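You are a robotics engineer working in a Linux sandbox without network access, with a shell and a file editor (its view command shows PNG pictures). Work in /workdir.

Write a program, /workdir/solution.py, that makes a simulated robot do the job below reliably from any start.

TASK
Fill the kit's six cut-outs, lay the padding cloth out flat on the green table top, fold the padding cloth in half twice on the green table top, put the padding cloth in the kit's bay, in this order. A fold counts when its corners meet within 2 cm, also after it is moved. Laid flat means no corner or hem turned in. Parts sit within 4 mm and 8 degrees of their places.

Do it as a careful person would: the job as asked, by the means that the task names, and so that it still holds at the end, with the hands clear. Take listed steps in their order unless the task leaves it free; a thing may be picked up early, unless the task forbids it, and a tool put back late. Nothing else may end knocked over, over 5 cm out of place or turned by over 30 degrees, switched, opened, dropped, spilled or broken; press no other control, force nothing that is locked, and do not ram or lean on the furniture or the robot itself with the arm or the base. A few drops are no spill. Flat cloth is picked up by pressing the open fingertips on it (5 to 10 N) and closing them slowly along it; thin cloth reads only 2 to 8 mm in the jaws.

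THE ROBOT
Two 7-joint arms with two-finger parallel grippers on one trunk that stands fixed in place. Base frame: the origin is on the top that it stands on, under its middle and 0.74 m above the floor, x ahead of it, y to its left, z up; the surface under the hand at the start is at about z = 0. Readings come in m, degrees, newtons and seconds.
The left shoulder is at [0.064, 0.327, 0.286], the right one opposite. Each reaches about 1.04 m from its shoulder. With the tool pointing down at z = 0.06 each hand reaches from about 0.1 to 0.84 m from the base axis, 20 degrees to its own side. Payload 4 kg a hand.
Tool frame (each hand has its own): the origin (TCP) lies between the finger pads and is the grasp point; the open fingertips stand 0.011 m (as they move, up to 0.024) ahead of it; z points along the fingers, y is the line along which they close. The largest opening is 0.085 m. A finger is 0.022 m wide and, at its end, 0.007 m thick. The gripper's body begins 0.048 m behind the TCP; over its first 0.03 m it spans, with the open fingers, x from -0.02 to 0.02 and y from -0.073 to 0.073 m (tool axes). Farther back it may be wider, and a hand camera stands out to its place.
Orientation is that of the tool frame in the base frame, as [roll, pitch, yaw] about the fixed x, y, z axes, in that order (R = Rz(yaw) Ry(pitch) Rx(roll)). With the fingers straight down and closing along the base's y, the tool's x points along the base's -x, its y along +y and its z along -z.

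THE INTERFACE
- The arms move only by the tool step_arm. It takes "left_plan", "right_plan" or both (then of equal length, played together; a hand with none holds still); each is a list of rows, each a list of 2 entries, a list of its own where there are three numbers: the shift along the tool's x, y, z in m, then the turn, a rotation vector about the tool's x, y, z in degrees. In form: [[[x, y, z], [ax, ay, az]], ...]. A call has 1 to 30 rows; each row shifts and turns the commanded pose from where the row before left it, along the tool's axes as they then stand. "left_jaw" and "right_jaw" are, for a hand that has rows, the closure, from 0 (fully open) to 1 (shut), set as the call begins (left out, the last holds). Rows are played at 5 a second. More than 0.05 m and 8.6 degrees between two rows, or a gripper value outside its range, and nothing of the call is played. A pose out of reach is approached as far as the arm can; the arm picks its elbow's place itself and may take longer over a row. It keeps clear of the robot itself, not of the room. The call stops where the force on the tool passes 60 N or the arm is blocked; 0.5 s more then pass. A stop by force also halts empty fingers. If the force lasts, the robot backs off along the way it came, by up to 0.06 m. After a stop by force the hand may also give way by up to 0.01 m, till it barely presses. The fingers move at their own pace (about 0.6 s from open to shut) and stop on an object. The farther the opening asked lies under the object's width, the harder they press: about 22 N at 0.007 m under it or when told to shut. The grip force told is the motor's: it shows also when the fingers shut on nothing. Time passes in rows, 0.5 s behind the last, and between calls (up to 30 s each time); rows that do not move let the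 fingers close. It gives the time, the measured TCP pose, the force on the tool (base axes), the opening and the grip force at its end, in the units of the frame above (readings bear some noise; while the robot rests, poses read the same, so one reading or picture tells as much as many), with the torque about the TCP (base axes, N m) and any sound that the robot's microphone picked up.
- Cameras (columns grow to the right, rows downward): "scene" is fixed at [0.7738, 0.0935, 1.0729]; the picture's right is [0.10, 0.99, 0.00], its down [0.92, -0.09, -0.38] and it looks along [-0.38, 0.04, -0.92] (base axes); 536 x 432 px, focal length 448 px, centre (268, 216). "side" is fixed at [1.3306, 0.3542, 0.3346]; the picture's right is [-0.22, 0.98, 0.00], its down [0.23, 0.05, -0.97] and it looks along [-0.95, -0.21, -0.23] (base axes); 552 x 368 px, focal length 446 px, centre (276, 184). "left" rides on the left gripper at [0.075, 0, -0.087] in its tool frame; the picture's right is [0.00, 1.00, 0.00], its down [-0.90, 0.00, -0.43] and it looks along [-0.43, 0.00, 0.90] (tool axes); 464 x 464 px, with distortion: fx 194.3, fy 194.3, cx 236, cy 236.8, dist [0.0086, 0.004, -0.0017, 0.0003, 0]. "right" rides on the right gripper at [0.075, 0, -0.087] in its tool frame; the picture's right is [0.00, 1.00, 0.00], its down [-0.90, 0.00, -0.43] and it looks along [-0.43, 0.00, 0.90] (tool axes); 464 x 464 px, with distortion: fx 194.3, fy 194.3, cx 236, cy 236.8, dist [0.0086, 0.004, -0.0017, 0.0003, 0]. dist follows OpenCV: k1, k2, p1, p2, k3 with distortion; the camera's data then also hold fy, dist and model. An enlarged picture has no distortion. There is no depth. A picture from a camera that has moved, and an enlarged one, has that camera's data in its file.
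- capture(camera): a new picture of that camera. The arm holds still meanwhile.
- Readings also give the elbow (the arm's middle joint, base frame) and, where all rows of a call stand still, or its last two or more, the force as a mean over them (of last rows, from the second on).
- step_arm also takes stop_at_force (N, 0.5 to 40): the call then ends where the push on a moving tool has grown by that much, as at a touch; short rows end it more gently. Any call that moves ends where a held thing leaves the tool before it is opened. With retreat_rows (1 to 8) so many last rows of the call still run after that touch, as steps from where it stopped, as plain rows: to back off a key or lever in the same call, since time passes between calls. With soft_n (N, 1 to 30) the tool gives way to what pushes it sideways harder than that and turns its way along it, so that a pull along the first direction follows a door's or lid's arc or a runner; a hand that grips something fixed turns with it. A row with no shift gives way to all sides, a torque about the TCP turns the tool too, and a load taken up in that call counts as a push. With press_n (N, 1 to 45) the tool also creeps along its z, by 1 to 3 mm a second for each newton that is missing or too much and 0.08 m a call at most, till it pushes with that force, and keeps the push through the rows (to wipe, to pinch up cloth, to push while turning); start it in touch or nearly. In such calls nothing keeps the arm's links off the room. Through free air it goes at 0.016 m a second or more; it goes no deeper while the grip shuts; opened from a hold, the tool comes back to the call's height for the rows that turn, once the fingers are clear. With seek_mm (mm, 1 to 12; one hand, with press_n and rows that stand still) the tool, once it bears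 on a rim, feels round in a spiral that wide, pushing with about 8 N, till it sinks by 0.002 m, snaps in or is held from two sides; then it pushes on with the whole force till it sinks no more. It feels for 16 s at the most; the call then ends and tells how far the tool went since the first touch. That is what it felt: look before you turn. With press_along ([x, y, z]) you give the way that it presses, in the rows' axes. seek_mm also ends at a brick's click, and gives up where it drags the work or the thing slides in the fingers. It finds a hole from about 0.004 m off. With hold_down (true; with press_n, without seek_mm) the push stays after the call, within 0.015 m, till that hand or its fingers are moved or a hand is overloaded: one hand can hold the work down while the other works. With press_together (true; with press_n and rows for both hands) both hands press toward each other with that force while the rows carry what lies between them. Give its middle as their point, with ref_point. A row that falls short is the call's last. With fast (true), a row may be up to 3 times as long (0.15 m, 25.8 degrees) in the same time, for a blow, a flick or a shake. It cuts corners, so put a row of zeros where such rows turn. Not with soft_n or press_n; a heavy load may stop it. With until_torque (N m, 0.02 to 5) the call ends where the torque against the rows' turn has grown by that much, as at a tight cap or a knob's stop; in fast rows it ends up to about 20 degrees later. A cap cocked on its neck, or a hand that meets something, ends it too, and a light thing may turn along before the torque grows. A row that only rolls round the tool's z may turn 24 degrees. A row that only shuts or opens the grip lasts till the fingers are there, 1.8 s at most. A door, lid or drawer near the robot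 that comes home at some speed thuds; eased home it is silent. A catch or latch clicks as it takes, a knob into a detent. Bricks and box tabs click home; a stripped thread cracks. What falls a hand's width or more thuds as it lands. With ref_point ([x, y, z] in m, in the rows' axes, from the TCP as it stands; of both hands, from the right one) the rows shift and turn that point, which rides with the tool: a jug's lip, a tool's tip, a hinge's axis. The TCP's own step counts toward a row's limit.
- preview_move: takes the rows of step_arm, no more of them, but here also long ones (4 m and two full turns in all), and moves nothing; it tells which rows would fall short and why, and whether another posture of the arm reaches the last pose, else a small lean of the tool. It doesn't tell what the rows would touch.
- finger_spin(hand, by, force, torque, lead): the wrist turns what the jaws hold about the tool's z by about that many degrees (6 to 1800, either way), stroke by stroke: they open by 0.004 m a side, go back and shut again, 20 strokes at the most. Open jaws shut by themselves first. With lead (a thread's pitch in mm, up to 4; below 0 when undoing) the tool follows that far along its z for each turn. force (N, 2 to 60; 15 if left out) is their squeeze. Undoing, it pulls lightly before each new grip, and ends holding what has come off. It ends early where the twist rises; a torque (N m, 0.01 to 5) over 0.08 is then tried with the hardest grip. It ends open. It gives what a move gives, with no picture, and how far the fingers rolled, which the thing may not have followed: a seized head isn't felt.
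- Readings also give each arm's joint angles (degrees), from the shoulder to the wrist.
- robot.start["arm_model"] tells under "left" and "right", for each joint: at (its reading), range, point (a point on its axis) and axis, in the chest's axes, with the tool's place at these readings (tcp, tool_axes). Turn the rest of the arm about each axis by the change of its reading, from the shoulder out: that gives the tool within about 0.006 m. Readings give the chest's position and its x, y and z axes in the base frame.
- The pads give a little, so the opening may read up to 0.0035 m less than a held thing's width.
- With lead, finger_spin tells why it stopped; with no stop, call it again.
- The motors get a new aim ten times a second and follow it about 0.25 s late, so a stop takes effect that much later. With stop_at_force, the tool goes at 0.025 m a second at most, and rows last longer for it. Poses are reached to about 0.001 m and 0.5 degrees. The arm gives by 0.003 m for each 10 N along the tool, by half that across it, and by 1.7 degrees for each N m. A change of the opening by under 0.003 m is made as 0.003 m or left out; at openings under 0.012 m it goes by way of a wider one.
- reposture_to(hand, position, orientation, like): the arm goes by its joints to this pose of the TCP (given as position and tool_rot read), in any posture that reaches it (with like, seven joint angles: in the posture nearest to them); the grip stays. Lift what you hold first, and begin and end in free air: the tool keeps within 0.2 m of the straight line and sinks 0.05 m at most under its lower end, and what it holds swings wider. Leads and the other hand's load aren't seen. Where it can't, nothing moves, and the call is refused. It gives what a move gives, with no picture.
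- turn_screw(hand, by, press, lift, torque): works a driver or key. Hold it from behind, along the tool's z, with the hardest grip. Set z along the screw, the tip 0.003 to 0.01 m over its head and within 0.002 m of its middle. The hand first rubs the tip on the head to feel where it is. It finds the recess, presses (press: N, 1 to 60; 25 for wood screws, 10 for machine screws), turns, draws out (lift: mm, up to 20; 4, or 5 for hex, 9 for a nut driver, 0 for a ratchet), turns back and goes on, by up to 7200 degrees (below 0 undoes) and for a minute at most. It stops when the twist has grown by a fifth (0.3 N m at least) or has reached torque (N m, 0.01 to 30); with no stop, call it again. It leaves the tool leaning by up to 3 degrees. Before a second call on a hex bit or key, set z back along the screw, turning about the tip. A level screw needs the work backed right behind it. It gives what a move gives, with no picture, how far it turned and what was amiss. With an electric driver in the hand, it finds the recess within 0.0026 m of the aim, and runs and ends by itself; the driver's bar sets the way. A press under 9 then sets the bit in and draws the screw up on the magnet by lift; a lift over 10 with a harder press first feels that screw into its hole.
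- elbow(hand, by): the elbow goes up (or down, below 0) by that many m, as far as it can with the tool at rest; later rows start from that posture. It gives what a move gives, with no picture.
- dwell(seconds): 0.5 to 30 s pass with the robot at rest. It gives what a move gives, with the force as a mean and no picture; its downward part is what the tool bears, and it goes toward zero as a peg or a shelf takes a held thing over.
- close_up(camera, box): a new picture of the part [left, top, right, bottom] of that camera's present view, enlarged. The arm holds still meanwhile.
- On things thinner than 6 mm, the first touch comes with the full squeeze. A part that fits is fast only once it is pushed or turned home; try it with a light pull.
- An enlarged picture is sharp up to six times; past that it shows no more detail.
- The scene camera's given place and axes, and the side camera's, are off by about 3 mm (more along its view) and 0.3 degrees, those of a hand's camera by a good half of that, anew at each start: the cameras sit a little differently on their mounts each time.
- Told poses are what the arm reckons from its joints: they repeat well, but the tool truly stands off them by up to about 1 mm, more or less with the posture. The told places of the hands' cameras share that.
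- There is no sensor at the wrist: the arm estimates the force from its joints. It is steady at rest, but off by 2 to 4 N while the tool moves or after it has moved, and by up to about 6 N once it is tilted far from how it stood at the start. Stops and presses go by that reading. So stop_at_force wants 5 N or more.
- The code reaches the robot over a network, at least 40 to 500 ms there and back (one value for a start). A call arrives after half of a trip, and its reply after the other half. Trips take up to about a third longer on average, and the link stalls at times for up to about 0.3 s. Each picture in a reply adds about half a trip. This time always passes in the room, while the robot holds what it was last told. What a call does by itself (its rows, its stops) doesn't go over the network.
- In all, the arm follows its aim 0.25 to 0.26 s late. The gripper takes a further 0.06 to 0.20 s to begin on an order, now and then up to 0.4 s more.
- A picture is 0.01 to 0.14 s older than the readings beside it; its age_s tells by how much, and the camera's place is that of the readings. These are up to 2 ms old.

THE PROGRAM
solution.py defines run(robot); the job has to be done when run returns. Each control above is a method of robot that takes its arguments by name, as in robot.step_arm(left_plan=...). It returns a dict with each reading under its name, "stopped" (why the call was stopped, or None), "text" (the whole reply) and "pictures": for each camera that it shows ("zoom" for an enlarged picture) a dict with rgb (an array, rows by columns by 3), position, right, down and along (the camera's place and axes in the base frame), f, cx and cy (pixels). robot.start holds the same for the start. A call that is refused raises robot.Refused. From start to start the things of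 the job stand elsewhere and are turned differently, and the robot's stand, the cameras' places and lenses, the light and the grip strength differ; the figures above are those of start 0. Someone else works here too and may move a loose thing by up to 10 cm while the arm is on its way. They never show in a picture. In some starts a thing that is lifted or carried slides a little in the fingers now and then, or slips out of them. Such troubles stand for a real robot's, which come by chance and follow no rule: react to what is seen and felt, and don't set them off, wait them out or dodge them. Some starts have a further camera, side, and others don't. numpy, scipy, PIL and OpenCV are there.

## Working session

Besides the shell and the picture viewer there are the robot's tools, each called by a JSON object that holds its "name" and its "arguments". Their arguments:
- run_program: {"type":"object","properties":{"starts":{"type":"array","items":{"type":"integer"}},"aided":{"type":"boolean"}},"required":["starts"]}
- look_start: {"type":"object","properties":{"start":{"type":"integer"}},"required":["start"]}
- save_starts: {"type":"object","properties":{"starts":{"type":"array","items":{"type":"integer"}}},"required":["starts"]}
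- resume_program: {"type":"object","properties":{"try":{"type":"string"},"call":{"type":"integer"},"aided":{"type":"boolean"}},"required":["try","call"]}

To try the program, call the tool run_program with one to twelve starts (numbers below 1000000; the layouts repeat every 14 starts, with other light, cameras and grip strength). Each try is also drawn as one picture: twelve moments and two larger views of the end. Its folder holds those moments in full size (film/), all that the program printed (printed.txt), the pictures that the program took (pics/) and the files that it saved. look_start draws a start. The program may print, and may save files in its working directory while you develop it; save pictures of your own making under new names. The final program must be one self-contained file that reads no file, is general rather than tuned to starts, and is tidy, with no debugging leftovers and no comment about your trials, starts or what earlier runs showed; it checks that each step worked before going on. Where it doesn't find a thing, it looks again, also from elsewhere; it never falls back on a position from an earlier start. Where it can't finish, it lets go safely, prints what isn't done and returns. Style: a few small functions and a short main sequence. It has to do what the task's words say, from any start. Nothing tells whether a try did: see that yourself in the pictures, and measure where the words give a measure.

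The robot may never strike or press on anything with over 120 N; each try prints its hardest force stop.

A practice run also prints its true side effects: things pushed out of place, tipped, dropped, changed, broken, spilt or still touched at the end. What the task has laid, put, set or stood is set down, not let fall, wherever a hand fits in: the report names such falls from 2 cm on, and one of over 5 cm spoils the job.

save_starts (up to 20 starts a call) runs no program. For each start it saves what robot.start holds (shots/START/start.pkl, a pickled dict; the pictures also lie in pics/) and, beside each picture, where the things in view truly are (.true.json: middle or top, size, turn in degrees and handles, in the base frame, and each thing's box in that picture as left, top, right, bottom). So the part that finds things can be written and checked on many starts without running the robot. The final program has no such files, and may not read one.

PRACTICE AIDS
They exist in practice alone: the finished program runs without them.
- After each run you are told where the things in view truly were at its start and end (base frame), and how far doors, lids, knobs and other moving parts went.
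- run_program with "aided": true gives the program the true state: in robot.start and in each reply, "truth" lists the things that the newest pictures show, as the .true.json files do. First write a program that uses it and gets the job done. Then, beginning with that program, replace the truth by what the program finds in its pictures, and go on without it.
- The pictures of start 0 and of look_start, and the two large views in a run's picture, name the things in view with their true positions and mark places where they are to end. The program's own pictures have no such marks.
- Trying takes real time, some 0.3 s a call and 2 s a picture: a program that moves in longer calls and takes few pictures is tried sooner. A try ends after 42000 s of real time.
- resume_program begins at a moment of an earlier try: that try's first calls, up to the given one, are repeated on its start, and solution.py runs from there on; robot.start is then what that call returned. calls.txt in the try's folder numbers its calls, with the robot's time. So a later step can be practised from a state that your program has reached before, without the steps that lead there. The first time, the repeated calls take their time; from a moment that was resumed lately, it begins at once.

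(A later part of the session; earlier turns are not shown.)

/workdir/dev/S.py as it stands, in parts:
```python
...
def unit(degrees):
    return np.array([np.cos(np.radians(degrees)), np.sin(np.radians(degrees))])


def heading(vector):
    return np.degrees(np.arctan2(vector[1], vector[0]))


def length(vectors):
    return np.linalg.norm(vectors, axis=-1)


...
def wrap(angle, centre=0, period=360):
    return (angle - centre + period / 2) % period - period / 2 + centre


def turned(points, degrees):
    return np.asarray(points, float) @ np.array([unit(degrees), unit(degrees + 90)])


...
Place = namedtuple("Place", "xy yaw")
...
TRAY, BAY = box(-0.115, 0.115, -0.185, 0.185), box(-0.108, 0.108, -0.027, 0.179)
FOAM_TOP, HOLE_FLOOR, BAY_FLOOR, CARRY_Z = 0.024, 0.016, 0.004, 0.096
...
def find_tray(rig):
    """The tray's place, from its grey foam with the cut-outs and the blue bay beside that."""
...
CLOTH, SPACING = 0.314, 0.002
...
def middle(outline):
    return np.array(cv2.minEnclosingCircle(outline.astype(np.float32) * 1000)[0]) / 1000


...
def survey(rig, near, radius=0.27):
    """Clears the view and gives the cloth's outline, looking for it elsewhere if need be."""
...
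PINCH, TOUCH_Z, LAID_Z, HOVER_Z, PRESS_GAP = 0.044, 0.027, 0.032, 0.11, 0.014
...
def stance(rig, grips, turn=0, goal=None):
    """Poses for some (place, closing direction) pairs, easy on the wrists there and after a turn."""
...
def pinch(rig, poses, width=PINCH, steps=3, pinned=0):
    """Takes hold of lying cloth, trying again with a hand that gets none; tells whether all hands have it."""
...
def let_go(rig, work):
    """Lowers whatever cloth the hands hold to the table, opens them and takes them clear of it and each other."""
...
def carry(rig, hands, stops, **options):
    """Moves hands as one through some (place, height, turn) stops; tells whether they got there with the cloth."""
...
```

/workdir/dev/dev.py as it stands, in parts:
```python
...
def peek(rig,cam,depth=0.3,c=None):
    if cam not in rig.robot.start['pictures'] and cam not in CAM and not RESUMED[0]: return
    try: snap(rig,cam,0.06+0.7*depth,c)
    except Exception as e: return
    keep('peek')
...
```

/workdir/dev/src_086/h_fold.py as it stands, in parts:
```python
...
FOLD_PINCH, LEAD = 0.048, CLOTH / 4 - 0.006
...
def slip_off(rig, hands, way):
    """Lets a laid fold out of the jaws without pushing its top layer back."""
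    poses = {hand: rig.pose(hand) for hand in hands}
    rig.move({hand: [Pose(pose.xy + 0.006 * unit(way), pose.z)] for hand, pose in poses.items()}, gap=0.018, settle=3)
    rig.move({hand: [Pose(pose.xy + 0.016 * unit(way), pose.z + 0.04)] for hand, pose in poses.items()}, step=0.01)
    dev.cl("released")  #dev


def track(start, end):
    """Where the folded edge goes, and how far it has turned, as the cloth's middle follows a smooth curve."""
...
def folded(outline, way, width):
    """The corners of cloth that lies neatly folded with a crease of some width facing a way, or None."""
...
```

```bash
cd /workdir; cat src/h_fold.py src/i_main.py
```

```text
# ---------------------------------------------------------------- folding and packing

FOLD_PINCH, LEAD = 0.048, CLOTH / 4 - 0.006


def pinch_single(rig, poses):
    return pinch(rig, poses, FOLD_PINCH, 6)


def pinch_doubled(rig, poses):
    """Takes doubled cloth by its fold and lifts that a little, so that the other hand gathers both layers."""
    if not come_down(rig, poses, FOLD_PINCH):
        return False
    rig.grip(["right"], FOLD_PINCH, rows=5, press_n=8, hold_down=True)
    gather(rig, ["left"], FOLD_PINCH, 5, 8)
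    crease = rig.pose("left")
    slack = 0.005 * unit(heading(poses["right"].xy - crease.xy))
    rig.go("left", crease._replace(xy=crease.xy + slack, z=crease.z + 0.035), step=0.012, settle=2)
    gather(rig, ["right"], FOLD_PINCH, 6, 8)
    rig.move({"left": [Pose(crease.xy, 0.06)], "right": [Pose(rig.pose("right").xy, 0.06)]}, step=0.012)
    dev.cl("pinched")  #dev
    return holding(rig, SIDE)


def slip_off(rig, hands, way):
    """Lets a laid fold out of the jaws without pushing its top layer back."""
    poses = {hand: rig.pose(hand) for hand in hands}
    rig.move({hand: [Pose(pose.xy + 0.006 * unit(way), pose.z)] for hand, pose in poses.items()}, gap=0.018, settle=3)
    rig.move({hand: [Pose(pose.xy + 0.016 * unit(way), pose.z + 0.04)] for hand, pose in poses.items()}, step=0.01)
    dev.cl("released")  #dev


def track(start, end):
    """Where the folded edge goes, and how far it has turned, as the cloth's middle follows a smooth curve."""
    pull, t = length(end.xy - start.xy) / 3, np.linspace(0, 1, 13)[:, None]
    knots = start.xy, start.xy + pull * unit(start.yaw), end.xy - pull * unit(end.yaw), end.xy
    points = sum(ways * t ** i * (1 - t) ** (3 - i) * knot for i, (ways, knot) in enumerate(zip((1, 3, 3, 1), knots)))
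    yaws = [*heading(np.gradient(points, axis=0).T)[1:-1], end.yaw]
    return [(xy + LEAD * unit(yaw), wrap(yaw - start.yaw)) for xy, yaw in zip(points[1:], yaws)]


def fold(rig, work, points, take_hold, inset, end):
    """Lifts the cloth by its middle line, so that the halves hang together, and draws it up over the table's edge."""
    a, b, c, d = points
    centre, edge = points.mean(0), work.edge
    line = wrap(heading(b + c - a - d), edge.yaw - 45, 180)
    offset = (length(b + c - a - d) / 4 - inset) * unit(line)
    turn, beyond = edge.yaw - 90 - line, edge.xy - 0.03 * unit(edge.yaw)
    poses = stance(rig, {hand: (centre + side * offset, line + 90) for hand, side in SIDE.items()}, turn, edge.xy)
    dev.log("fold at", centre, line, turn, dev.foldcheck(centre, line), [p.yaw for p in poses.values()], "calls", dev.N[0])  #dev
    stops = [(beyond, 0.05, 0)] + [(xy, 0.05, by) for xy, by in track(edge, end)]
    stops[-1] = stops[-1][0], LAID_Z, stops[-1][2]
    if take_hold(rig, poses) and hang(rig, beyond, 0.2, turn) and carry(rig, SIDE, stops, step=0.015, settle=1):
        dev.cl("laid"); dev.peek(rig, "side", 0.12)  #dev
        slip_off(rig, SIDE, end.yaw)
    let_go(rig, work)


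def folded(outline, way, width):
    """The corners of cloth that lies neatly folded with a crease of some width facing a way, or None."""
    points = facing_first(frame(outline), way)
    excess = sides(points) - np.tile((width, CLOTH / 2), 2)
    astray = max(abs(cv2.pointPolygonTest(np.float32(points) * 1000, point * 1000, True)) for point in outline) / 1000
    dev.result("fold1" if width == CLOTH else "fold2"); dev.cl("folded"); dev.log("CHECK excess", np.round(excess * 1000), "astray", round(astray * 1000), "missing", [round(1000 * length(outline - q).min()) for q in points], "calls", dev.N[0])  #dev
    return points if -0.016 < excess.min() and excess.max() < 0.02 and astray < 0.014 else None


def first_fold(rig, work, points):
    end = Place(work.xy, (work.edge.yaw + 20) // 90 * 90)
    fold(rig, work, facing_first(points, work.edge.yaw), pinch_single, 0.021, end)
    return folded(survey(rig, end.xy, 0.22), end.yaw, CLOTH)


def second_fold(rig, work, points):
    end = Place(work.edge.xy + 0.15 * unit(work.edge.yaw), work.edge.yaw)
    fold(rig, work, np.roll(points, -1, 0), pinch_doubled, 0.0125, end)
    return folded(survey(rig, end.xy, 0.17), end.yaw, CLOTH / 2)


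def pack(rig, work, points):
    """Takes the folded cloth by its last fold and draws it along the table and over the bay's wall."""
    tray, (a, b, _, _) = find_tray(rig), points
    facing, way = heading(b - a) - 90, unit(tray.yaw)
    xy, wall = (a + b) / 2 - 0.003 * unit(facing), tray.xy + turned((-0.115, BAY.mean(0)[1]), tray.yaw)
    turn = wrap(tray.yaw - facing)
    course = track(Place(xy - LEAD * unit(facing), facing), Place(wall + 0.03 * way, tray.yaw)) + [(wall + 0.179 * way, turn)]
    heights = (-0.09, -0.025, 0.03, 0.11, 0.179), (0.048, 0.09, 0.09, 0.065, BAY_FLOOR + LAID_Z + 0.003)
    stops = [(place, np.interp((place - wall) @ way, *heights), by) for place, by in course]
    poses = stance(rig, {"left": (xy, facing)}, turn, wall)
    if pinch(rig, poses, 0.038, 5, pinned=-unit(facing)) and carry(rig, ["left"], stops, step=0.015, settle=1):
        dev.cl("in"); dev.peek(rig, "side", 0.15)  #dev
        slip_off(rig, ["left"], tray.yaw)
    let_go(rig, work)
    outline = survey(rig, wall + 0.115 * way, 0.17)
    inside = turned(outline - tray.xy, -tray.yaw) - BAY.mean(0)
    dev.log("BAY margins", np.round((inside.min(0) - BAY.min(0) + BAY.mean(0)) * 1000), np.round((BAY.max(0) - BAY.mean(0) - inside.max(0)) * 1000))  #dev
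    return folded(outline, tray.yaw, CLOTH / 2) if (abs(inside) < np.ptp(BAY, axis=0) / 2 + 0.004).all() else None


# ---------------------------------------------------------------- the job

def fill_kit(rig):
    tray = find_tray(rig)
    calibrate(rig, tray)
    for kind, index in itertools.product(KINDS, range(len(ROWS))):
        dev.log("FILL", kind.name, index)  #dev
        tray = fill(rig, tray, kind, index)


def stow_cloth(rig):
    """Spreads, folds and packs the cloth, starting over where a step does not come out neatly."""
    work = work_place(rig, find_tray(rig))
    dev.YAW[0] = work.yaw; dev.log("CLOTH calls", dev.N[0], work)  #dev
    for _ in range(8):
        points = spread(rig, work)
        for step in first_fold, second_fold, pack:
            points = step(rig, work, points)
            if points is None:
                break
        else:
            return
    raise Failed("the cloth did not end up neatly folded in the bay")


def withdraw(rig):
    """Sets down whatever a hand still holds, and takes both hands clear."""
    for hand in SIDE:
        if rig.gap(hand) > 0.001 and rig.reading[hand + "_grasp_force"] > 10:
            rig.go(hand, Pose(rig.pose(hand).xy, TOUCH_Z), step=0.005, stop_at_force=6)
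            rig.grip([hand], min(rig.gap(hand) + 0.02, FULL_GAP))
    rig.park("right")
    rig.park("left")


def run(robot):
    rig = Rig(robot)
    dev.RESUMED[0] = robot.start["time"] > 1  #dev
    steps = [(fill_kit, "filling the cut-outs"), (stow_cloth, "spreading, folding and packing the cloth")]
    steps = steps[dev.RESUMED[0]:]  #dev
    try:
        withdraw(rig)
        while steps:
            steps[0][0](rig)
            steps.pop(0)
    except (Failed, robot.Refused) as error:
        dev.log("FAILED", error)  #dev
        print(f"Stopped because {error}. Not done: {'; '.join(name for _, name in steps)}.")
    with contextlib.suppress(robot.Refused):
        withdraw(rig)
    dev.log("END real", dev.time.time() - dev.T0)  #dev
```

```bash
cd /workdir; cat src/c_kit.py src/d_fill.py
```

```text
# ---------------------------------------------------------------- the kit and its parts

def circle(radius):
    return radius * unit(np.arange(0, 360, 10)).T


def box(x0, x1, y0, y1):
    return np.array([[x0, y0], [x1, y0], [x1, y1], [x0, y1]])


def angle_shape(size, thickness):
    low, high, inner = -size / 2, size / 2, thickness - size / 2
    return np.array([[low, low], [high, low], [high, inner], [inner, inner], [inner, high], [low, high]])


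def plate_edges():
    """The outer sides and the ends of a buckle's two side plates."""
    sides = [((0.017 * s, y), (s, 0)) for s in (1, -1) for y in np.linspace(-0.02, 0.02, 13)]
    ends = [((x * s, 0.024 * e), (0, e))
            for s in (1, -1) for e in (1, -1) for x in (0.0149, 0.0153, 0.0157)]
    return tuple(np.array(column, float) for column in zip(*sides + ends))


Place = namedtuple("Place", "xy yaw")
Kind = namedtuple("Kind", "name colour drawing likeness edges top foot width grip_z grasps hole slot")
COIL = Kind(
    name="coil", colour="orange", drawing=[(circle(0.027), 1), (circle(0.004), 0)], likeness=0.66,
    edges=edge_samples(circle(0.004)), top=0.025, foot=0.025, width=0.055, grip_z=0.029,
    grasps=[Place((0, 0), 90), Place((0, 0), 270)], hole=circle(0.0287), slot=-0.0664)
BUCKLE = Kind(
    name="buckle", colour="grey",
    drawing=[(box(-0.017, 0.017, -0.023, 0.023), 0.7), (box(-0.013, 0.013, -0.011, 0.017), -0.5),
             (box(-0.013, 0.013, -0.017, -0.011), -1.5)], likeness=0.4,
    edges=plate_edges(), top=0.016, foot=0.004, width=0.034, grip_z=0.031,
    grasps=[Place((0, 0), 90), Place((0, 0), 270)], hole=box(-0.018, 0.018, -0.025, 0.025), slot=0.0065)
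GUARD = Kind(
    name="guard", colour="red", drawing=[(angle_shape(0.04, 0.005), 1)], likeness=0.66,
    edges=edge_samples(angle_shape(0.04, 0.005)), top=0.035, foot=0.0, width=0.005, grip_z=0.0375,
    grasps=[Place((-0.0175, 0.005), 90), Place((-0.0175, 0.005), 270),
            Place((0.005, -0.0175), 0), Place((0.005, -0.0175), 180)],
    hole=angle_shape(0.042, 0.007), slot=0.0752)
KINDS = (COIL, BUCKLE, GUARD)
ROWS = (-0.1405, -0.0718)
TRAY, BAY = box(-0.115, 0.115, -0.185, 0.185), box(-0.108, 0.108, -0.027, 0.179)
FOAM_TOP, HOLE_FLOOR, BAY_FLOOR, CARRY_Z = 0.024, 0.016, 0.004, 0.096
VIEWS = (Pose((0.52, 0.14), 0.33, 180), Pose((0.42, 0.02), 0.3, 90), Pose((0.53, 0.42), 0.35, 215),
         Pose((0.5, 0.2), 0.3, 270), Pose((0.38, -0.12), 0.3, 150), Pose((0.68, 0.3), 0.3, 150))


def views(rig):
    """Yields pictures of the table from one viewpoint after another."""
    for view in VIEWS:
        pose = rig.pose("left")
        outside = shoulder("left") - max(reach("left", pose.xy), 0.4) * unit(easy_yaw("left", pose.xy))
        rig.go("left", Pose(pose.xy, max(pose.z, 0.13)), Pose(outside, max(pose.z, 0.16)), view, gap=0.0)
        if rig.balance("left"):
            yield rig.picture("left")


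def find_tray(rig):
    """The tray's place, from its grey foam with the cut-outs and the blue bay beside that."""
    drawing = [(TRAY, 1), (BAY, -1)] + [(kind.hole + (kind.slot, row), 0) for kind in KINDS for row in ROWS]
    for picture in views(rig):
        plan = Plan(picture, (0.45, 0.3), 0.6, 0.003, FOAM_TOP)
        score, xy, yaw = next(plan.matches(1.0 * plan.mask("grey") - plan.mask("blue"), drawing, range(0, 360, 3)))
        dev.log("tray", score, xy, yaw)  #dev
        if score > 0.62:
            return Place(xy, yaw)
    raise Failed("the kit's tray was not found")


def clearance(tray, xy):
    """How far outside the tray a place is; below zero inside it."""
    return max(abs(turned(xy - tray.xy, -tray.yaw)) - TRAY.max(0))


def ground(tray, xy):
    """The height of what a loose part would stand on at a place."""
    if clearance(tray, xy) > 0:
        return 0.0
    return FOAM_TOP if turned(xy - tray.xy, -tray.yaw)[1] < -0.028 else BAY_FLOOR


def slot_place(tray, kind, row):
    return Place(tray.xy + turned((kind.slot, row), tray.yaw), tray.yaw)


def part_matches(plan, kind, step):
    feature = np.clip(plan.light, -1.5, 0.7) if kind is BUCKLE else plan.mask(kind.colour)
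    return plan.matches(feature, kind.drawing, [0] if kind is COIL else range(0, 360, step))


def spot_parts(picture, kind, tray):
    """Yields the score and rough place of whatever looks like a loose part of a kind."""
    plan = Plan(picture, (0.4, 0.15), 0.5, 0.002, kind.top * 0.8)
    table = plan.mask("green") | plan.mask("yellow")
    foreign = np.any([plan.mask(each) for each in ("orange", "red", "yellow") if each != kind.colour], 0)
    for score, xy, _ in itertools.islice(part_matches(plan, kind, 15), 25):
        distance = length(plan.xy - xy)
        core, ring = distance < 0.02, abs(distance - 0.048) < 0.012
        if score < 0.35 or table[core].mean() > 0.8 or kind is BUCKLE and foreign[core].mean() > 0.12:
            continue
        if xy[0] < 0.04 or length(xy) < 0.1:
            continue
        if clearance(tray, xy) < 0:
            yield score - (0.5 if ground(tray, xy) == FOAM_TOP or kind is BUCKLE else 0), xy
        elif table[ring].mean() > 0.5:
            yield score, xy


def loose_parts(rig, kind, tray, stray):
    """Yields places to try for a loose part, each with its picture; doubtful ones come last."""
    doubtful = []
    for picture in views(rig):
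        if stray is not None:
            yield stray, picture
            stray = None
        for score, xy in spot_parts(picture, kind, tray):
            if score > 0.55:
                yield xy, picture
            else:
                doubtful.append((score, xy, picture))
    for _, xy, picture in sorted(doubtful, key=lambda spot: -spot[0])[:10]:
        yield xy, picture


def free_spot(picture, near):
    """A bare place on the table that both hands get to."""
    plan = Plan(picture, (0.4, 0.1), 0.4, 0.004)
    bare = cv2.morphologyEx(plan.mask("green").astype(np.uint8), cv2.MORPH_CLOSE, plan.disc(0.004))
    room = cv2.distanceTransform(bare, cv2.DIST_L2, 5) * plan.cell
    room *= (abs(reach("left", plan.xy) - 0.48) < 0.13) & (abs(reach("right", plan.xy) - 0.5) < 0.17)
    if room.max() < 0.045:
        raise Failed("there is no bare place on the table to set a part down")
    merit = np.minimum(room, 0.1) - 0.05 * length(plan.xy - near)
    return plan.xy.reshape(-1, 2)[merit.argmax()]


def measure_part(picture, kind, guess, radius, base):
    """The exact place of an upright part near a guess, or None."""
    matches = part_matches(Plan(picture, guess, radius, 0.001, base + kind.top), kind, 4)
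    score, xy, yaw = max(itertools.islice(matches, 3), key=lambda match: match[0] - 4 * length(match[1] - guess))
    xy, yaw, share = fit_edges(picture, kind.edges, xy, yaw, base + kind.top, base + kind.foot, 0.35)
    measure_part.dbg = score, share  #dev
    if kind is BUCKLE:  # the black gap beside the cam tells its two ends apart
        across = np.linspace((-0.009, -0.0145), (0.009, -0.0145), 9)
        ends = picture.colours(raised(xy + turned([across, -across], yaw), base + kind.top))
        yaw += 180 * (ends[0].mean() > ends[1].mean())
    return Place(xy, yaw) if score > kind.likeness and share > 0.55 and score + share > 1.15 else None


def lying_guard(picture, guess, base):
    """Where a toppled guard lies, the way of its length, and whether it stands on both legs like a tent; or None."""
    plan = Plan(picture, guess, 0.1, 0.001, base)
    blobs = [blob for blob in plan.blobs(plan.mask("red") | plan.mask("pink"), 0.002) if blob.sum() > 600]
    if not blobs:
        return None
    red = min(blobs, key=lambda blob: length(plan.xy[blob] - guess).min())
    centre, eye, fits = plan.xy[red].mean(0), picture.position - (0, 0, base), []

    def shadow(xy, yaw, tent):
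        covered = False
        for leg in box(0, 0.04, 0, 0.005), box(0, 0.005, 0, 0.04):
            section = turned(leg, -135) + (0, 0.0318) if tent else leg - (0.0025, 0)
            points = np.array([(x, y, z) for x in (-0.0175, 0.0175) for y, z in section])
            flat = eye[:2] + (xy + turned(points[:, :2], yaw) - eye[:2]) * eye[2] / (eye[2] - points[:, 2:])
            covered |= plan.within(cv2.convexHull(np.float32(flat))[:, 0])
        return covered

    for tent, yaw in itertools.product((False, True), range(0, 360, 4)):
        xy = 2 * centre - plan.xy[shadow(centre, yaw, tent)].mean(0)
        xy += centre - plan.xy[shadow(xy, yaw, tent)].mean(0)
        covered = shadow(xy, yaw, tent)
        fits.append(((covered & red).sum() / (covered | red).sum(), Place(xy, yaw), tent))
    overlap, place, tent = max(fits, key=lambda fit: fit[0])
    dev.log("  lying", overlap, place, tent, "other", max(fit[0] for fit in fits if fit[2] != tent or abs(wrap(fit[1].yaw - place.yaw, 0, 180)) > 30), dev.nearest(place.xy))  #dev
    return (place, tent) if overlap > 0.8 else None


def measure_hole(picture, kind, guess, radius):
    """An empty cut-out's exact place, or None."""
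    plan = Plan(picture, guess.xy, radius, 0.001, FOAM_TOP)
    score, xy, yaw = next(plan.matches(plan.light, [(kind.hole, -1)], guess.yaw + np.arange(-6, 7, 2)))
    xy, yaw, share = fit_edges(picture, edge_samples(kind.hole), xy, yaw, FOAM_TOP, FOAM_TOP, 0.1)
    measure_hole.dbg = score, share  #dev
    return Place(xy, guess.yaw if kind is COIL else yaw) if score > 0.6 and share > 0.5 else None


# ---------------------------------------------------------------- filling the cut-outs

CARRY_STEP = 0.018


def opening(kind):
    return kind.width + 0.02


def holds(rig, hand, kind):
    return abs(rig.gap(hand) - kind.width) < 0.0035


def choose_grasp(rig, hand, picture, kind, part, base, slot):
    """The grasp with most room for fingers and wrist, and the hand's pose for it."""
    plan = Plan(picture, part.xy, 0.06, 0.001, base + 0.012)
    own = plan.grown(plan.within(part.xy + turned(kind.drawing[0][0], part.yaw)), 0.008)
    clutter = plan.seen & ~own & ~plan.mask("green" if base < HOLE_FLOOR else "grey")
    cloth = cv2.morphologyEx(plan.mask("yellow").astype(np.uint8), cv2.MORPH_OPEN, plan.disc(0.002)) > 0
    span = opening(kind) / 2 + 0.009
    options = []
    for yaw, grasp in itertools.product(range(0, 180, 15) if kind is COIL else [part.yaw], kind.grasps):
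        xy = part.xy + turned(grasp.xy, yaw)
        pose = Pose(xy, base + kind.grip_z, fitting_yaw(hand, xy, yaw + grasp.yaw))
        swept = plan.within(xy + turned(box(-0.014, 0.014, -span, span), pose.yaw))
        cost = clutter[swept].sum() / 20 + cloth[swept].sum() / 2 + strain(hand, xy, pose.yaw)
        cost += abs(pose.yaw - rig.pose(hand).yaw) / 150
        cost += strain(hand, slot.xy, fitting_yaw(hand, slot.xy, slot.yaw + grasp.yaw)) if hand == "left" else 0
        options.append((cost, grasp, pose))
    options.sort(key=lambda option: option[0])
    near_body = min(reach(each, part.xy) for each in SIDE) < 0.24 or length(part.xy) < 0.22
    for _, grasp, pose in options[:8]:
        if not near_body or rig.can({hand: [pose._replace(z=CARRY_Z), pose]}):
            return grasp, pose
    raise Failed(f"a {kind.name} lies where the hand cannot get at it")


def study(rig, hand, kind, xy, base, slot):
    """Looks at an upright part until the hand has measured it from the yaw at which it will take it."""
    radius, easy = 0.08, easy_yaw(hand, xy)
    yaw = np.clip(fitting_yaw(hand, xy, rig.pose(hand).yaw), easy - 60, easy + 60)
    for _ in range(5):
        picture = rig.look(hand, raised(xy, base + kind.top), yaw, radius)
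        part = measure_part(picture, kind, xy, radius, base)
        dev.log("  study", hand, kind.name, xy, yaw, part, measure_part.dbg); dev.keep("part", name=kind.name, c=xy)  #dev
        if part is None:
            return None
        grasp, pose = choose_grasp(rig, hand, picture, kind, part, base, slot)
        if radius < 0.08 and length(part.xy - xy) < 0.005 and (abs(pose.yaw - yaw) < 16 or hand == "right"):
            break
        xy, yaw, radius = part.xy, pose.yaw if hand == "left" else yaw, 0.058
    return part, grasp, pose


def take(rig, hand, kind, part, pose, base):
    """Takes a part up; gives how far along the fingers' width it sits off the TCP, or None."""
    rig.go(hand, pose._replace(z=rig.pose(hand).z), pose._replace(z=base + kind.top + 0.038), gap=opening(kind))
    again = measure_part(rig.picture(hand, raised(part.xy, base + kind.top), 0.06), kind, part.xy, 0.06, base)
    dev.log("  again", None if again is None else (again.xy - part.xy) * 1000, measure_part.dbg); dev.keep("again", name=kind.name, c=part.xy)  #dev
    if again and length(again.xy - part.xy) > 0.008:
        return None
    if rig.go(hand, pose, step=0.005, stop_at_force=8):
        along = (pose.xy - rig.pose(hand).xy) @ unit(pose.yaw)
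        rig.grip([hand], 0)
        dev.log("  grip", rig.gap(hand), along * 1000, dev.inhand(rig, hand))  #dev
        if holds(rig, hand, kind) and rig.rise([hand], CARRY_Z + base):
            return along
    rig.grip([hand], opening(kind))
    rig.rise([hand], CARRY_Z + base)
    return None


def set_down(rig, hand, kind, xy):
    """Stands the held part on a bare place of the table."""
    yaw = np.clip(rig.pose(hand).yaw, easy_yaw(hand, xy) - 120, easy_yaw(hand, xy) + 120)
    rig.travel(hand, Pose(xy, rig.pose(hand).z, yaw), Pose(xy, kind.grip_z + 0.02), step=CARRY_STEP)
    if holds(rig, hand, kind):
        rig.go(hand, Pose(xy, kind.grip_z - 0.002), step=0.004, stop_at_force=6)
    rig.grip([hand], opening(kind))
    rig.rise([hand], CARRY_Z)


def tip_over(rig, hand, xy, base, spare):
    """Turns a toppled guard a quarter round onto a bare place; tells whether there was such a guard."""
    picture = rig.look(hand, raised(xy, base), easy_yaw(hand, xy), 0.1, above=0.115, aside=0.03)
    dev.keep("lying", c=xy, base=base, green=rig.green.get(hand))  #dev
    found = lying_guard(picture, xy, base)
    if not found:
        return False
    (xy, yaw), tent = found
    yaw, width = fitting_yaw(hand, xy, yaw + 90 * tent, 180), 0.035 if tent else GUARD.width
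    pose = Pose(xy - (0.002 if tent else 0.009) * unit(yaw), base + 0.034, yaw, -20 * unit(yaw))
    if not rig.can({hand: [pose._replace(z=base + CARRY_Z), pose]}):
        pose = pose._replace(tilt=None)
    rig.go(hand, pose._replace(z=base + CARRY_Z), pose._replace(z=pose.z + 0.035), gap=width + 0.02)
    rig.go(hand, pose, step=0.005, stop_at_force=8)
    rig.grip([hand], 0)
    dev.log("  tip grip", rig.gap(hand), rig.pose(hand), dev.nearest(xy))  #dev
    if abs(rig.gap(hand) - width) < 0.0035:
        yaw = easy_yaw(hand, spare) + 90 * SIDE[hand]
        low = Pose(spare, 0.05, yaw, 65 * unit(yaw))
        rig.go(hand, pose._replace(z=base + CARRY_Z), step=CARRY_STEP)
        rig.travel(hand, Pose(spare, CARRY_Z, yaw), low._replace(z=0.08), low, step=CARRY_STEP)
        if rig.gap(hand) > 0.002:
            rig.go(hand, low._replace(z=0.02), step=0.003, stop_at_force=7)
        dev.log("  tip down", rig.gap(hand), rig.pose(hand), dev.nearest(spare)); dev.peek(rig, "side", 0.1, raised(spare, 0.03))  #dev
    rig.grip([hand], width + 0.02)
    pose = rig.pose(hand)
    rig.go(hand, pose._replace(xy=pose.xy + pose.tilt / 1500, z=pose.z + 0.015), pose._replace(z=0.13), Pose(pose.xy, 0.15))
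    dev.log("  tipped", dev.nearest(spare))  #dev
    return True


def calibrate(rig, tray):
    """Sees one cut-out from two opposite yaws: half the difference is the left camera's own error."""
    slot = slot_place(tray, COIL, ROWS[0])
    yaws = easy_yaw("left", slot.xy) + np.array([-90, 90])
    holes = [measure_hole(rig.look("left", raised(slot.xy, FOAM_TOP), yaw, 0.058), COIL, slot, 0.058)
             for yaw in yaws]
    if all(holes):
        rig.bias["left"] += turned(holes[0].xy - holes[1].xy, -yaws[0]) / 2
    dev.log("bias", rig.bias["left"] * 1000)  #dev


def fetch(rig, tray, kind, slot, filled, stray):
    """Tries to get a loose part into the left hand; gives a bare place and, if the hand has the part, its grasp and offset."""
    for xy, picture in loose_parts(rig, kind, tray, stray):
        if any(length(xy - place.xy) < 0.025 for place in filled):
            continue
        spare, base = free_spot(picture, xy), HOLE_FLOOR if length(xy - slot.xy) < 0.025 else ground(tray, xy)
        hand = "left" if reach("left", xy) > 0.275 else "right"
        if hand == "right":
            rig.park("left", np.clip(easy_yaw("left", xy) - 125, 20, 55))
            rig.go("right", Pose(spare, 0.3, 200), gap=0.0)
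            rig.balance("right")
        found = study(rig, hand, kind, xy, base, slot)
        if not found:
            found = kind is GUARD and tip_over(rig, hand, xy, base, spare)
        elif any(length(found[0].xy - place.xy) < 0.01 for place in filled):
            found = None
        else:
            part, grasp, pose = found
            along = take(rig, hand, kind, part, pose, base)
            if along is not None and hand == "left" and base < HOLE_FLOOR:
                return spare, (grasp, along)
            if along is not None:
                set_down(rig, hand, kind, spare)
        if hand == "right":
            rig.park(hand)
        if found:
            return spare, None
    raise Failed(f"no loose {kind.name} was found")


def insert(rig, kind, grasp, along, slot):
    """Touches the held part down at and round a cut-out until it sinks below the rim; gives the cut-out's place if it did."""
    yaw = fitting_yaw("left", slot.xy, slot.yaw + grasp.yaw)
    hole = measure_hole(rig.look("left", raised(slot.xy, FOAM_TOP), yaw, 0.058, step=CARRY_STEP), kind, slot, 0.058)
    dev.log("  hole", None if hole is None else ((hole.xy - slot.xy) * 1000, hole.yaw), measure_hole.dbg, rig.gap("left")); dev.keep("hole", name=kind.name, c=slot.xy)  #dev
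    if not hole or not holds(rig, "left", kind):
        return None
    yaw = fitting_yaw("left", hole.xy, hole.yaw + grasp.yaw)
    seat = Pose(hole.xy + turned(grasp.xy, hole.yaw) - along * unit(yaw), HOLE_FLOOR + kind.grip_z, yaw)
    clear, rim, sunk = seat.z + 0.018, seat.z + FOAM_TOP - HOLE_FLOOR, False
    rig.go("left", seat._replace(z=CARRY_Z), seat._replace(z=clear), step=CARRY_STEP)
    rings = [*0.0013 * unit(np.arange(0, 360, 60)).T, *0.0025 * unit(np.arange(20, 380, 45)).T]
    for offset in [(0, 0), (0, 0.004), (0, 0), *rings, (0, 0)]:
        if sunk or not holds(rig, "left", kind):
            break
        spot = seat._replace(xy=seat.xy + turned(offset, yaw))
        rig.go("left", rig.pose("left")._replace(z=clear), spot._replace(z=clear))
        dev.log("  above", turned(rig.pose("left").xy - seat.xy, -yaw) * 1000, rig.pose("left").yaw - yaw, dev.inhand(rig, "left"))  #dev
        rig.go("left", spot._replace(z=seat.z - 0.003), step=0.0013, stop_at_force=6)
        sunk, rim = rig.pose("left").z < rim - 0.0055 and holds(rig, "left", kind), max(rim, rig.pose("left").z)
        dev.log("  TAP", np.array(offset) * 1000, (rig.pose("left").z - seat.z) * 1000)  #dev
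    if sunk:
        rig.grip(["left"], kind.width + 0.012)
    rig.rise(["left"], CARRY_Z + 0.01)
    return hole if sunk else None


def seated(rig, kind, hole):
    """Whether a part is seen upright in a cut-out."""
    picture = rig.look("left", raised(hole.xy, HOLE_FLOOR + kind.top), rig.pose("left").yaw, 0.055)
    part = measure_part(picture, kind, hole.xy, 0.055, HOLE_FLOOR)
    dev.log("  seated", part and (turned(part.xy - hole.xy, -hole.yaw) * 1000, wrap(part.yaw - hole.yaw)), measure_part.dbg, dev.nearest(hole.xy)); dev.keep("seated", name=kind.name, c=hole.xy)  #dev
    return part and length(part.xy - hole.xy) < 0.0038


def fill(rig, tray, kind, index):
    """Puts a loose part into the first or the second cut-out for its kind; gives the tray's place."""
    stray = None
    for _ in range(12):
        *filled, slot = [slot_place(tray, kind, row) for row in ROWS[:index + 1]]
        (spare, held), stray = fetch(rig, tray, kind, slot, filled, stray), None
        if not held:
            continue
        hole = holds(rig, "left", kind) and insert(rig, kind, *held, slot)
        if holds(rig, "left", kind):
            set_down(rig, "left", kind, spare)
        else:
            stray = rig.pose("left").xy
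            if hole and seated(rig, kind, hole):
                return tray
        tray = find_tray(rig)
    raise Failed(f"a {kind.name} could not be seated")
```

```bash
cd /workdir; cat dev/dev.py dev/build.sh dev/sm.sh dev/x29.py; ls; ls tries | tail -20
```

```text
import numpy as np, pickle, time, cv2
truth=None; T0=time.time(); arms=None; N=[0]; last=None
np.set_printoptions(precision=4,suppress=True,linewidth=200)
def fmt(a):
    if isinstance(a,(float,np.floating)): return '%.4g'%a
    if isinstance(a,(tuple,list)): return '['+' '.join(map(fmt,a))+']'
    if isinstance(a,dict): return '{'+' '.join(f'{k}:{fmt(v)}' for k,v in a.items())+'}'
    return str(a)
def log(*a):
    with open('log.txt','a') as f: print('%5.0f'%(arms.reading['time'] if arms else 0),*map(fmt,a),file=f)
def called(a,control,reply):
    global truth,arms,last
    arms=a; N[0]+=1
    if 'truth' in reply: truth=reply['truth']
    if control in('close_up','capture'): last=list(reply['pictures'].values())[0]
    if reply['stopped'] and 'as was asked' not in reply['stopped']: log('   stopped:',reply['stopped'][:200])
def things(name): return [t for t in truth or [] if t['name']==name]
def keep(tag,**k):
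    r={x:v for x,v in arms.reading.items() if x not in('pictures','text','truth')}
    with open('data.pkl','ab') as f: pickle.dump(dict(tag=tag,pic=last,truth=truth,reading=r,**k),f)
def load(d):
    L=[]
    with open(d+'/data.pkl','rb') as f:
        while True:
            try: L.append(pickle.load(f))
            except EOFError: return L
def save(name,rgb): cv2.imwrite(name,np.clip(rgb,0,255).astype(np.uint8)[...,::-1] if rgb.ndim==3 else np.clip(rgb,0,255).astype(np.uint8))
def short(a,paths):
    for h,p in paths.items():
        q=a.pose(h); e=np.linalg.norm(np.hstack(q)[:3]-np.hstack(p[-1][:2]))
        if e>0.0135: log('   short',h,e,np.hstack(p[-1][:2]),p[-1].yaw,'at',np.hstack(q),a.reading[h+'_joint angles'])
PARTS=('lashing coil','small cam buckle','edge guard')
def nearest(xy):
    L=[t for t in truth or [] if t['name'] in PARTS]
    if not L: return None
    t=min(L,key=lambda t:np.linalg.norm(np.array(t['centre'][:2])-xy)); return t['centre'],t['yaw'],t['tilt']
def inhand(rig,h):
    p=rig.pose(h); t=nearest(p.xy)
    if t is None: return None
    d=np.array(t[0][:2])-p.xy; y=np.radians(p.yaw); return np.round(1000*np.array([d@[np.cos(y),np.sin(y)],d@[-np.sin(y),np.cos(y)],p.z-t[0][2]]),1),t[2]
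def cloth():
    t=things('padding cloth'); return np.array(t[0]['own_corners']) if t else None
YAW=[45]
def cl(tag=''):
    t=things('padding cloth')
    if not t: log('  #',tag,'not in view'); return None
    t=t[0]; C=np.array(t['own_corners']); y=np.radians(YAW[0]); U=np.c_[C[:,:2]@[np.cos(y),np.sin(y)],C[:,:2]@[-np.sin(y),np.cos(y)],C[:,2]]
    d=lambda i,j:int(round(1000*np.linalg.norm(C[i]-C[j])))
    log('  #',tag,' '.join('(%d %d %d)'%tuple(np.round(p*1000)) for p in U),'open',t['lies_open'],'top',t['top_z'],'sides',[d(i,(i+1)%4) for i in range(4)],'diag',[d(0,2),d(1,3)]); return C
def snap(rig,cam='scene',rad=0.24,c=None):
    p=rig.call('capture',camera=cam)['pictures'][cam] if cam not in CAM else CAM[cam]; CAM[cam]=p
    if c is None:
        t=things('padding cloth'); c=t[0]['centre'] if t else [0.33,0.04,0]
    d=np.array(c)-p['position']; z=d@p['along']; u=p['cx']+p['f']*(d@p['right'])/z; v=p['cy']+p['f']*(d@p['down'])/z; k=p['f']*rad/z; H,W=p['rgb'].shape[:2]
    rig.call('close_up',camera=cam,box=[float(np.clip(x,0,n)) for x,n in((u-k,W),(v-k,H),(u+k,W),(v+k,H))])
CAM={}
def uv(u,v): y=np.radians(YAW[0]); return u*np.array([np.cos(y),np.sin(y)])+v*np.array([-np.sin(y),np.cos(y)])
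LASTC=[None]
def which(xy):
    C=cloth()
    if C is None: return None
    d=np.linalg.norm(C[:,:2]-xy,axis=1); return 'c%d@%dmm'%(d.argmin(),d.min()*1000)
TRIES=7
def peek(rig,cam,depth=0.3,c=None):
    if cam not in rig.robot.start['pictures'] and cam not in CAM and not RESUMED[0]: return
    try: snap(rig,cam,0.06+0.7*depth,c)
    except Exception as e: return
    keep('peek')
RESUMED=[False]
def foldcheck(centre,line):
    C=cloth()
    if C is None: return None
    y=np.radians(line); d=C[:,:2]-centre; n=d@[np.sin(y),-np.cos(y)]; e=d@[np.cos(y),np.sin(y)]
    return 'n',np.round(n*1000),'e',np.round(e*1000)
def result(tag):
    C=cloth()
    if C is None: return log('RESULT',tag,'not seen')
    D=np.linalg.norm(C[:,None]-C,axis=2)*1000
    if tag=='fold1': log('RESULT',tag,sorted(np.round(D[np.triu_indices(4,1)]))[:2])
    else: log('RESULT',tag,'max',round(D.max()))
def variant():
    import os
    p='/workdir/dev/counter'; n=int(open(p).read()); open(p,'w').write(str(n+1)); return n
LIMIT=[1e9]
def budget(rig,Failed):
    if rig.reading['time']>LIMIT[0]: raise Failed('dev time limit')
#!/bin/bash
# build.sh MAIN : library parts + a main file, with dev hooks
cd /workdir; { echo "import sys; sys.path.insert(0,'/workdir/dev'); import dev"; cat src/[a-y]_*.py; } > dev/S.py
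cat dev/S.py $1 > solution.py; python3 -m py_compile solution.py
#!/bin/bash
# sm.sh RUN [pattern] : compact summary of the cloth stage
for d in $(ls -d /workdir/runs/$1_* | sort -t t -k3 -n); do echo "== $(basename $d) $(tail -1 $d/calls.txt) $(tail -1 $d/printed.txt | cut -c1-150)"; grep -E "${2:-FAILED|CLOTH|SURVEY|RESULT|short|stopped|FLAT|real}" $d/log.txt | sed -E 's/(\([-0-9]+ [-0-9]+ [-0-9]+\) ){4}//' | cut -c1-${3:-130}; done
def state(rig,tag):
    o=survey(rig,WORK.xy); F=frame(o); T=o[np.argmax(o@(F-F.mean(0)).T,0)]; C=dev.cloth(); idx=[length(F-c[:2]).argmin() for c in C]
    dev.cl(tag); dev.log('   e',[round(1000*length(F[i]-c[:2])) for i,c in zip(idx,C)],'m',[round(1000*length(F[i]-T[i])) for i in idx],'z',[round(1000*c[2]) for c in C])
    return F[idx],length(F-T)[idx]
def unroll(rig,tip,centre,m,back=True,Z=(0.018,0.008,0.006,0.005,0.004,0.003)):
    out=unit(heading(tip-centre)); hand=min(SIDE,key=lambda h:abs(reach(h,tip)-0.5)); rig.park(OTHER[hand])
    pose=stance(rig,{hand:(tip-(m+0.012)*out,heading(out))})[hand]._replace(z=0.024+Z[0])
    come_down(rig,{hand:pose},0.0); G=[]
    def note(d):
        c=min(dev.cloth(),key=lambda c:length(c[:2]-tip)); G.append((round(d*1000),'f',round(rig.force(hand)[2]),'tip',round(1000*(tip-c[:2])@out),round(1000*c[2])))
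    for d,z in zip(np.linspace(0,2*m,len(Z)),Z):
        rig.go(hand,pose._replace(xy=pose.xy-d*out,z=0.024+z),step=0.004,settle=1); note(d); dev.peek(rig,'side',0.0,raised(tip-0.04*out,0.01))
    rig.grip([hand],0,rows=3,press_n=5); note(d); dev.cl('in')
    if back:
        rig.go(hand,pose._replace(xy=pose.xy+0.005*out,z=rig.pose(hand).z),step=0.008,press_n=3); note(0); dev.cl('back')
    dev.peek(rig,'side',0.0,raised(tip-0.04*out,0.01))
    dev.log(G); rig.rise([hand],0.07,step=0.012)
tray=Place(np.array([0.594,0.311]),45); edge=Place(np.array([0.4843,-0.1228]),135); WORK=Work(np.array([0.3461,0.079]),45,edge,tray)
def run(robot):
    rig=Rig(robot); dev.RESUMED[0]=True; dev.YAW[0]=45
    F,M=state(rig,'start')
    for op,k,*a in SEQ:
        dev.log(op,k,a)
        if op=='I': rig.park('left'); iron_corner(rig,F[k],F.mean(0),M[k])
        else: unroll(rig,F[k],F.mean(0),M[k],*a)
        F,M=state(rig,'after')
__pycache__
dev
pics
runs
shots
solution.py
src
start0ls: cannot access 'tries': No such file or directory
```

```bash
cd /workdir; for r in 093_start5 086_start9; do echo == $r; grep -n -A16 "RESULT fold1" runs/$r/log.txt | cut -c1-220 | head -22; done; echo; for r in 093_start0 093_start4 093_start6 093_start8 093_start10 093_start2 086_start0; do echo == $r;  grep -A12 "RESULT fold1" runs/$r/log.txt | grep -E "pinched|gaps" | cut -c1-150 | head -4; done
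```

```text
== 093_start5
149:  802 RESULT fold1 [6 8]
150-  802   # folded (146 -126 1) (141 -128 3) (369 -345 9) (371 -345 1) open 0.51 top 0.015 sides [6 315 8 314] diag [313 316]
151-  802 CHECK excess [-1.  3.  2.  1.] astray 4 missing [1 1 3 3] calls 374
152-  802 fold at [0.3472 0.089 ] 91.33 -46.33 [n [-157. -159.  156.  157.] e [-71. -76. -76. -75.]] [271.3 271.3] calls 374
153-  821   pressed [[left 0.0235 7 [-0.2283 10.8976]]]
154-  831   pinched [[left 0.0024 23.5 0.0265 [0.3474 0.1552] 271.1]]
155-  835   pressed [[right 0.0239 8.8 [-0.2939 -0.2088]]]
156-  846   pinched [[right 0.0024 23.6 0.0273 [0.3482 0.0224] 271.8]]
157-  848   # pinched (163 -132 1) (161 -139 3) (350 -332 11) (361 -334 1) open 0.45 top 0.052 sides [7 270 15 283] diag [273 280]
158-  854   gaps [0.002 0.0024]
159-  854   # hang (361 -390 1) (178 -440 38) (182 -460 35) (361 -486 -30) open 0.12 top 0.193 sides [193 20 192 100] diag [194 201]
160-  863   # laid (373 -414 8) (165 -327 1) (172 -337 9) (391 -398 10) open 0.34 top 0.033 sides [225 15 227 24] diag [215 237]
161-  867   # released (373 -414 8) (164 -328 1) (173 -338 9) (391 -400 10) open 0.36 top 0.033 sides [226 15 227 23] diag [214 238]
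162-  891 RESULT fold2 max 238
163-  891   # folded (373 -414 8) (164 -328 1) (173 -338 9) (391 -400 10) open 0.36 top 0.033 sides [226 15 227 23] diag [214 238]
164-  891 CHECK excess [ -1.  -8. 127.  86.] astray 19 missing [1 8 1 47] calls 418
165-  902   # SURVEY area 0.35 (373 -414 8) (164 -328 1) (173 -338 9) (391 -400 10) open 0.36 top 0.033 sides [226 15 227 23] diag [214 238]
== 086_start9
158:  796 RESULT fold1 [14 15]
159-  796   # folded (148 -120 1) (154 -132 6) (390 -342 5) (375 -339 2) open 0.52 top 0.014 sides [14 316 15 316] diag [328 303]
160-  796 CHECK excess [ 7.  4. 14. -0.] astray 7 missing [4 1 8 10] calls 406
161-  796 fold at [0.3495 0.0967] 91.97 -46.97 [n [-163. -150.  165.  153.] e [-71. -76. -68. -77.]] [272 272] calls 406
162-  814   pressed [[left 0.0239 8.6 [-0.2764 10.7969]]]
163-  824   pinched [[left 0.0029 43.7 0.0272 [0.3477 0.1621] 271.9]]
164-  827   pressed [[right 0.0244 7.6 [-0.1999 -0.0077]]]
165-  837   pinched [[right 0.0025 43.2 0.0276 [0.3524 0.0282] 272.3]]
166-  838   # pinched (165 -124 1) (172 -135 5) (368 -324 6) (362 -324 2) open 0.44 top 0.052 sides [13 272 7 280] diag [284 268]
167-  845   gaps [0.0029 0.0025]
168-  845   # hang (252 -460 -5) (182 -452 46) (182 -465 36) (260 -474 -8) open 0.09 top 0.195 sides [87 17 89 17] diag [81 97]
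169-  853   # laid (264 -390 5) (173 -319 1) (175 -342 3) (256 -390 9) open 0.27 top 0.026 sides [115 24 94 9] diag [100 110]
170-  856   # released (263 -389 5) (173 -319 1) (176 -343 3) (256 -390 10) open 0.3 top 0.028 sides [114 24 93 9] diag [98 110]
171-  877 RESULT fold2 max 114
172-  877   # folded (263 -389 5) (173 -319 1) (176 -343 3) (256 -390 10) open 0.3 top 0.028 sides [114 24 93 9] diag [98 110]
173-  877 CHECK excess [-0. -4. 40. 51.] astray 29 missing [2 1 2 44] calls 448
174-  889   # SURVEY area 0.29 (263 -389 5) (173 -319 1) (176 -343 3) (256 -390 10) open 0.3 top 0.028 sides [114 24 93 9] diag [98 110]
--
223: 1189 RESULT fold1 [8 20]
224- 1189   # folded (401 -332 1) (155 -132 5) (152 -139 8) (404 -320 17) open 0.51 top 0.025 sides [317 8 310 20] diag [315 312]
225- 1189 CHECK excess [ 0.  5.  4. -3.] astray 5 missing [2 1 2 6] calls 589
226- 1189 fold at [0.3512 0.1031] 97.07 -52.07 [n [ 159. -158. -156.  154.] e [-74. -68. -76. -63.]] [277.1 277.1] calls 589

== 093_start0
 1052   pinched [[left 0.006 3.1 0.0276 [0.3431 0.1548] 270.6]]
 1066   pinched [[right 0.0064 12.6 0.0271 [0.348  0.0216] 271.1]]
 1068   # pinched (161 -141 14) (161 -144 1) (361 -327 3) (354 -316 19) open 0.43 top 0.053 sides [13 271 20 261] diag [273 260]
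 1074   gaps [0.004 0.0064]
== 093_start4
 1433   pinched [[left 0.0033 38.1 0.0264 [0.3413 0.1607] 270.2]]
 1450   pinched [[right 0.0068 9.3 0.0294 [0.3441 0.0263] 270.2]]
 1451   # pinched (360 -315 1) (344 -307 21) (159 -134 5) (163 -132 3) open 0.43 top 0.052 sides [27 254 5 268] diag [270 252]
 1457   gaps [0.0033 0.004]
== 093_start6
  997   pinched [[left 0.0048 8.2 0.0273 [ 0.2548 -0.0005] 179.5]]
 1015   pinched [[right 0.006 20.4 0.0309 [0.386  0.0003] 179.2]]
 1016   # pinched (395 -124 1) (402 -115 11) (394 131 12) (389 133 5) open 0.41 top 0.051 sides [15 246 9 257] diag [255 248]
 1022   gaps [0.0043 0.0041]
== 093_start8
 1036   pinched [[left 0.0052 4.3 0.0271 [0.3422 0.1588] 271.9]]
 1050   pinched [[right 0.0028 37.5 0.0268 [0.345  0.0251] 272]]
 1052   # pinched (164 -132 10) (354 -325 1) (351 -326 8) (167 -143 13) open 0.43 top 0.051 sides [271 8 260 12] diag [270 261]
 1058   gaps [0.0048 0.0028]
== 093_start10
 1094   pinched [[left 0.0047 8.7 0.0273 [0.3471 0.1514] 270.1]]
 1112   pinched [[right 0.004 10.7 0.0269 [0.345  0.0187] 270]]
 1113   # pinched (351 -329 1) (349 -321 16) (158 -136 13) (162 -138 1) open 0.42 top 0.051 sides [17 266 13 269] diag [273 262]
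 1119   gaps [0.0047 0.004]
== 093_start2
 1232   pinched [[left 0.0035 22.8 0.0273 [0.346  0.1569] 273.1]]
 1250   pinched [[right 0.0045 7.3 0.0271 [0.3519 0.0241] 272.7]]
 1252   # pinched (160 -146 6) (164 -146 1) (358 -328 1) (340 -323 1) open 0.41 top 0.054 sides [7 266 18 253] diag [269 250]
 1258   gaps [0.0035 0.0045]
== 086_start0
```

```bash
cd /workdir; python3 - <<'E'
p='src/h_fold.py'; s=open(p).read()
i=s.index('def pack(')
s=s[:i]+'''def draw_into_bay(rig, tray, crease):
    """Takes the folded cloth by its last crease and draws it along the table and over the bay's wall."""
    way, wall = unit(tray.yaw), tray.xy + turned((-0.115, BAY.mean(0)[1]), tray.yaw)
    turn, back = wrap(tray.yaw - crease.yaw), -unit(crease.yaw)
    course = track(Place(crease.xy + LEAD * back, crease.yaw), Place(wall + 0.03 * way, tray.yaw)) + [(wall + 0.179 * way, turn)]
    heights = (-0.09, -0.025, 0.03, 0.11, 0.179), (0.048, 0.09, 0.09, 0.065, BAY_FLOOR + LAID_Z + 0.003)
    stops = [(place, np.interp((place - wall) @ way, *heights), by) for place, by in course]
    poses = stance(rig, {"left": (crease.xy + 0.003 * back, crease.yaw)}, turn, wall)
    if (pinch(rig, poses, 0.038, 5, pinned=back) and carry(rig, ["left"], stops[:1], step=0.01, settle=2)
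            and carry(rig, ["left"], [(xy, z, by - stops[0][2]) for xy, z, by in stops[1:]], step=0.015, settle=1)):
        dev.cl("in"); dev.peek(rig, "side", 0.15)  #dev
        slip_off(rig, ["left"], tray.yaw)


def pack(rig, work, points):
    """Puts the folded cloth in the bay, taking it again if it stays behind; gives its corners if it lies there neatly."""
    tray = find_tray(rig)
    bay = tray.xy + turned(BAY.mean(0), tray.yaw)
    for _ in range(3):
        crease = Place(points[:2].mean(0), heading(points[1] - points[0]) - 90)
        draw_into_bay(rig, tray, crease)
        let_go(rig, work)
        outline = survey(rig, bay, 0.17)
        inside = turned(outline - bay, -tray.yaw)
        dev.log("BAY margins", np.round((inside.min(0) - BAY.min(0) + BAY.mean(0)) * 1000), np.round((BAY.max(0) - BAY.mean(0) - inside.max(0)) * 1000))  #dev
        if (abs(inside) < np.ptp(BAY, axis=0) / 2 + 0.004).all():
            return folded(outline, tray.yaw, CLOTH / 2)
        stayed = length(middle(outline) - points.mean(0)) < 0.05
        points = folded(outline, crease.yaw, CLOTH / 2) if stayed else None
        if points is None:
            break
    return None
'''
open(p,'w').write(s)
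E
grep -n -A14 "RESULT fold2" runs/093_start2/log.txt | cut -c1-200 | head -30
```

```text
235: 1289 RESULT fold2 max 25
236- 1289   # folded (173 -333 1) (177 -339 5) (167 -342 6) (158 -323 3) open 0.28 top 0.021 sides [8 11 21 19] diag [12 25]
237- 1289 CHECK excess [-0. 11. 18.  4.] astray 12 missing [1 3 9 14] calls 614
238- 1292 tray 0.7995 [0.597 0.312] 45
239- 1301   pressed [[left 0.0253 7.2 [-0.3095  0.659 ]]]
240- 1310   pinched [[left 0 20 0.0275 [0.3196 0.0312] 221.2]]
241- 1315   pressed [[left 0.0254 9.3 [-0.4705  0.3856]]]
242- 1324   pinched [[left 0 19.6 0.0272 [0.3191 0.0311] 221.3]]
243- 1325    stopped: stopped in row 1 (left hand): the held thing left the tool; the commanded pose is now the measured one
244- 1347 BAY margins [-378. -118.] [418. 151.]
245- 1359   # SURVEY area 0.28 (174 -331 1) (178 -337 5) (168 -339 7) (158 -320 3) open 0.28 top 0.021 sides [8 11 22 19] diag [12 26]
246- 1359 hem cost inf
247- 1364 take right [0.3642 0.0723] 265.6 c0@183mm
248- 1374   pressed [[right 0.025 8.6 [ 0.092  -0.1074]]]
249- 1385   pinched [[right 0.0032 2.3 0.0286 [0.3649 0.0724] 265.3]]
```

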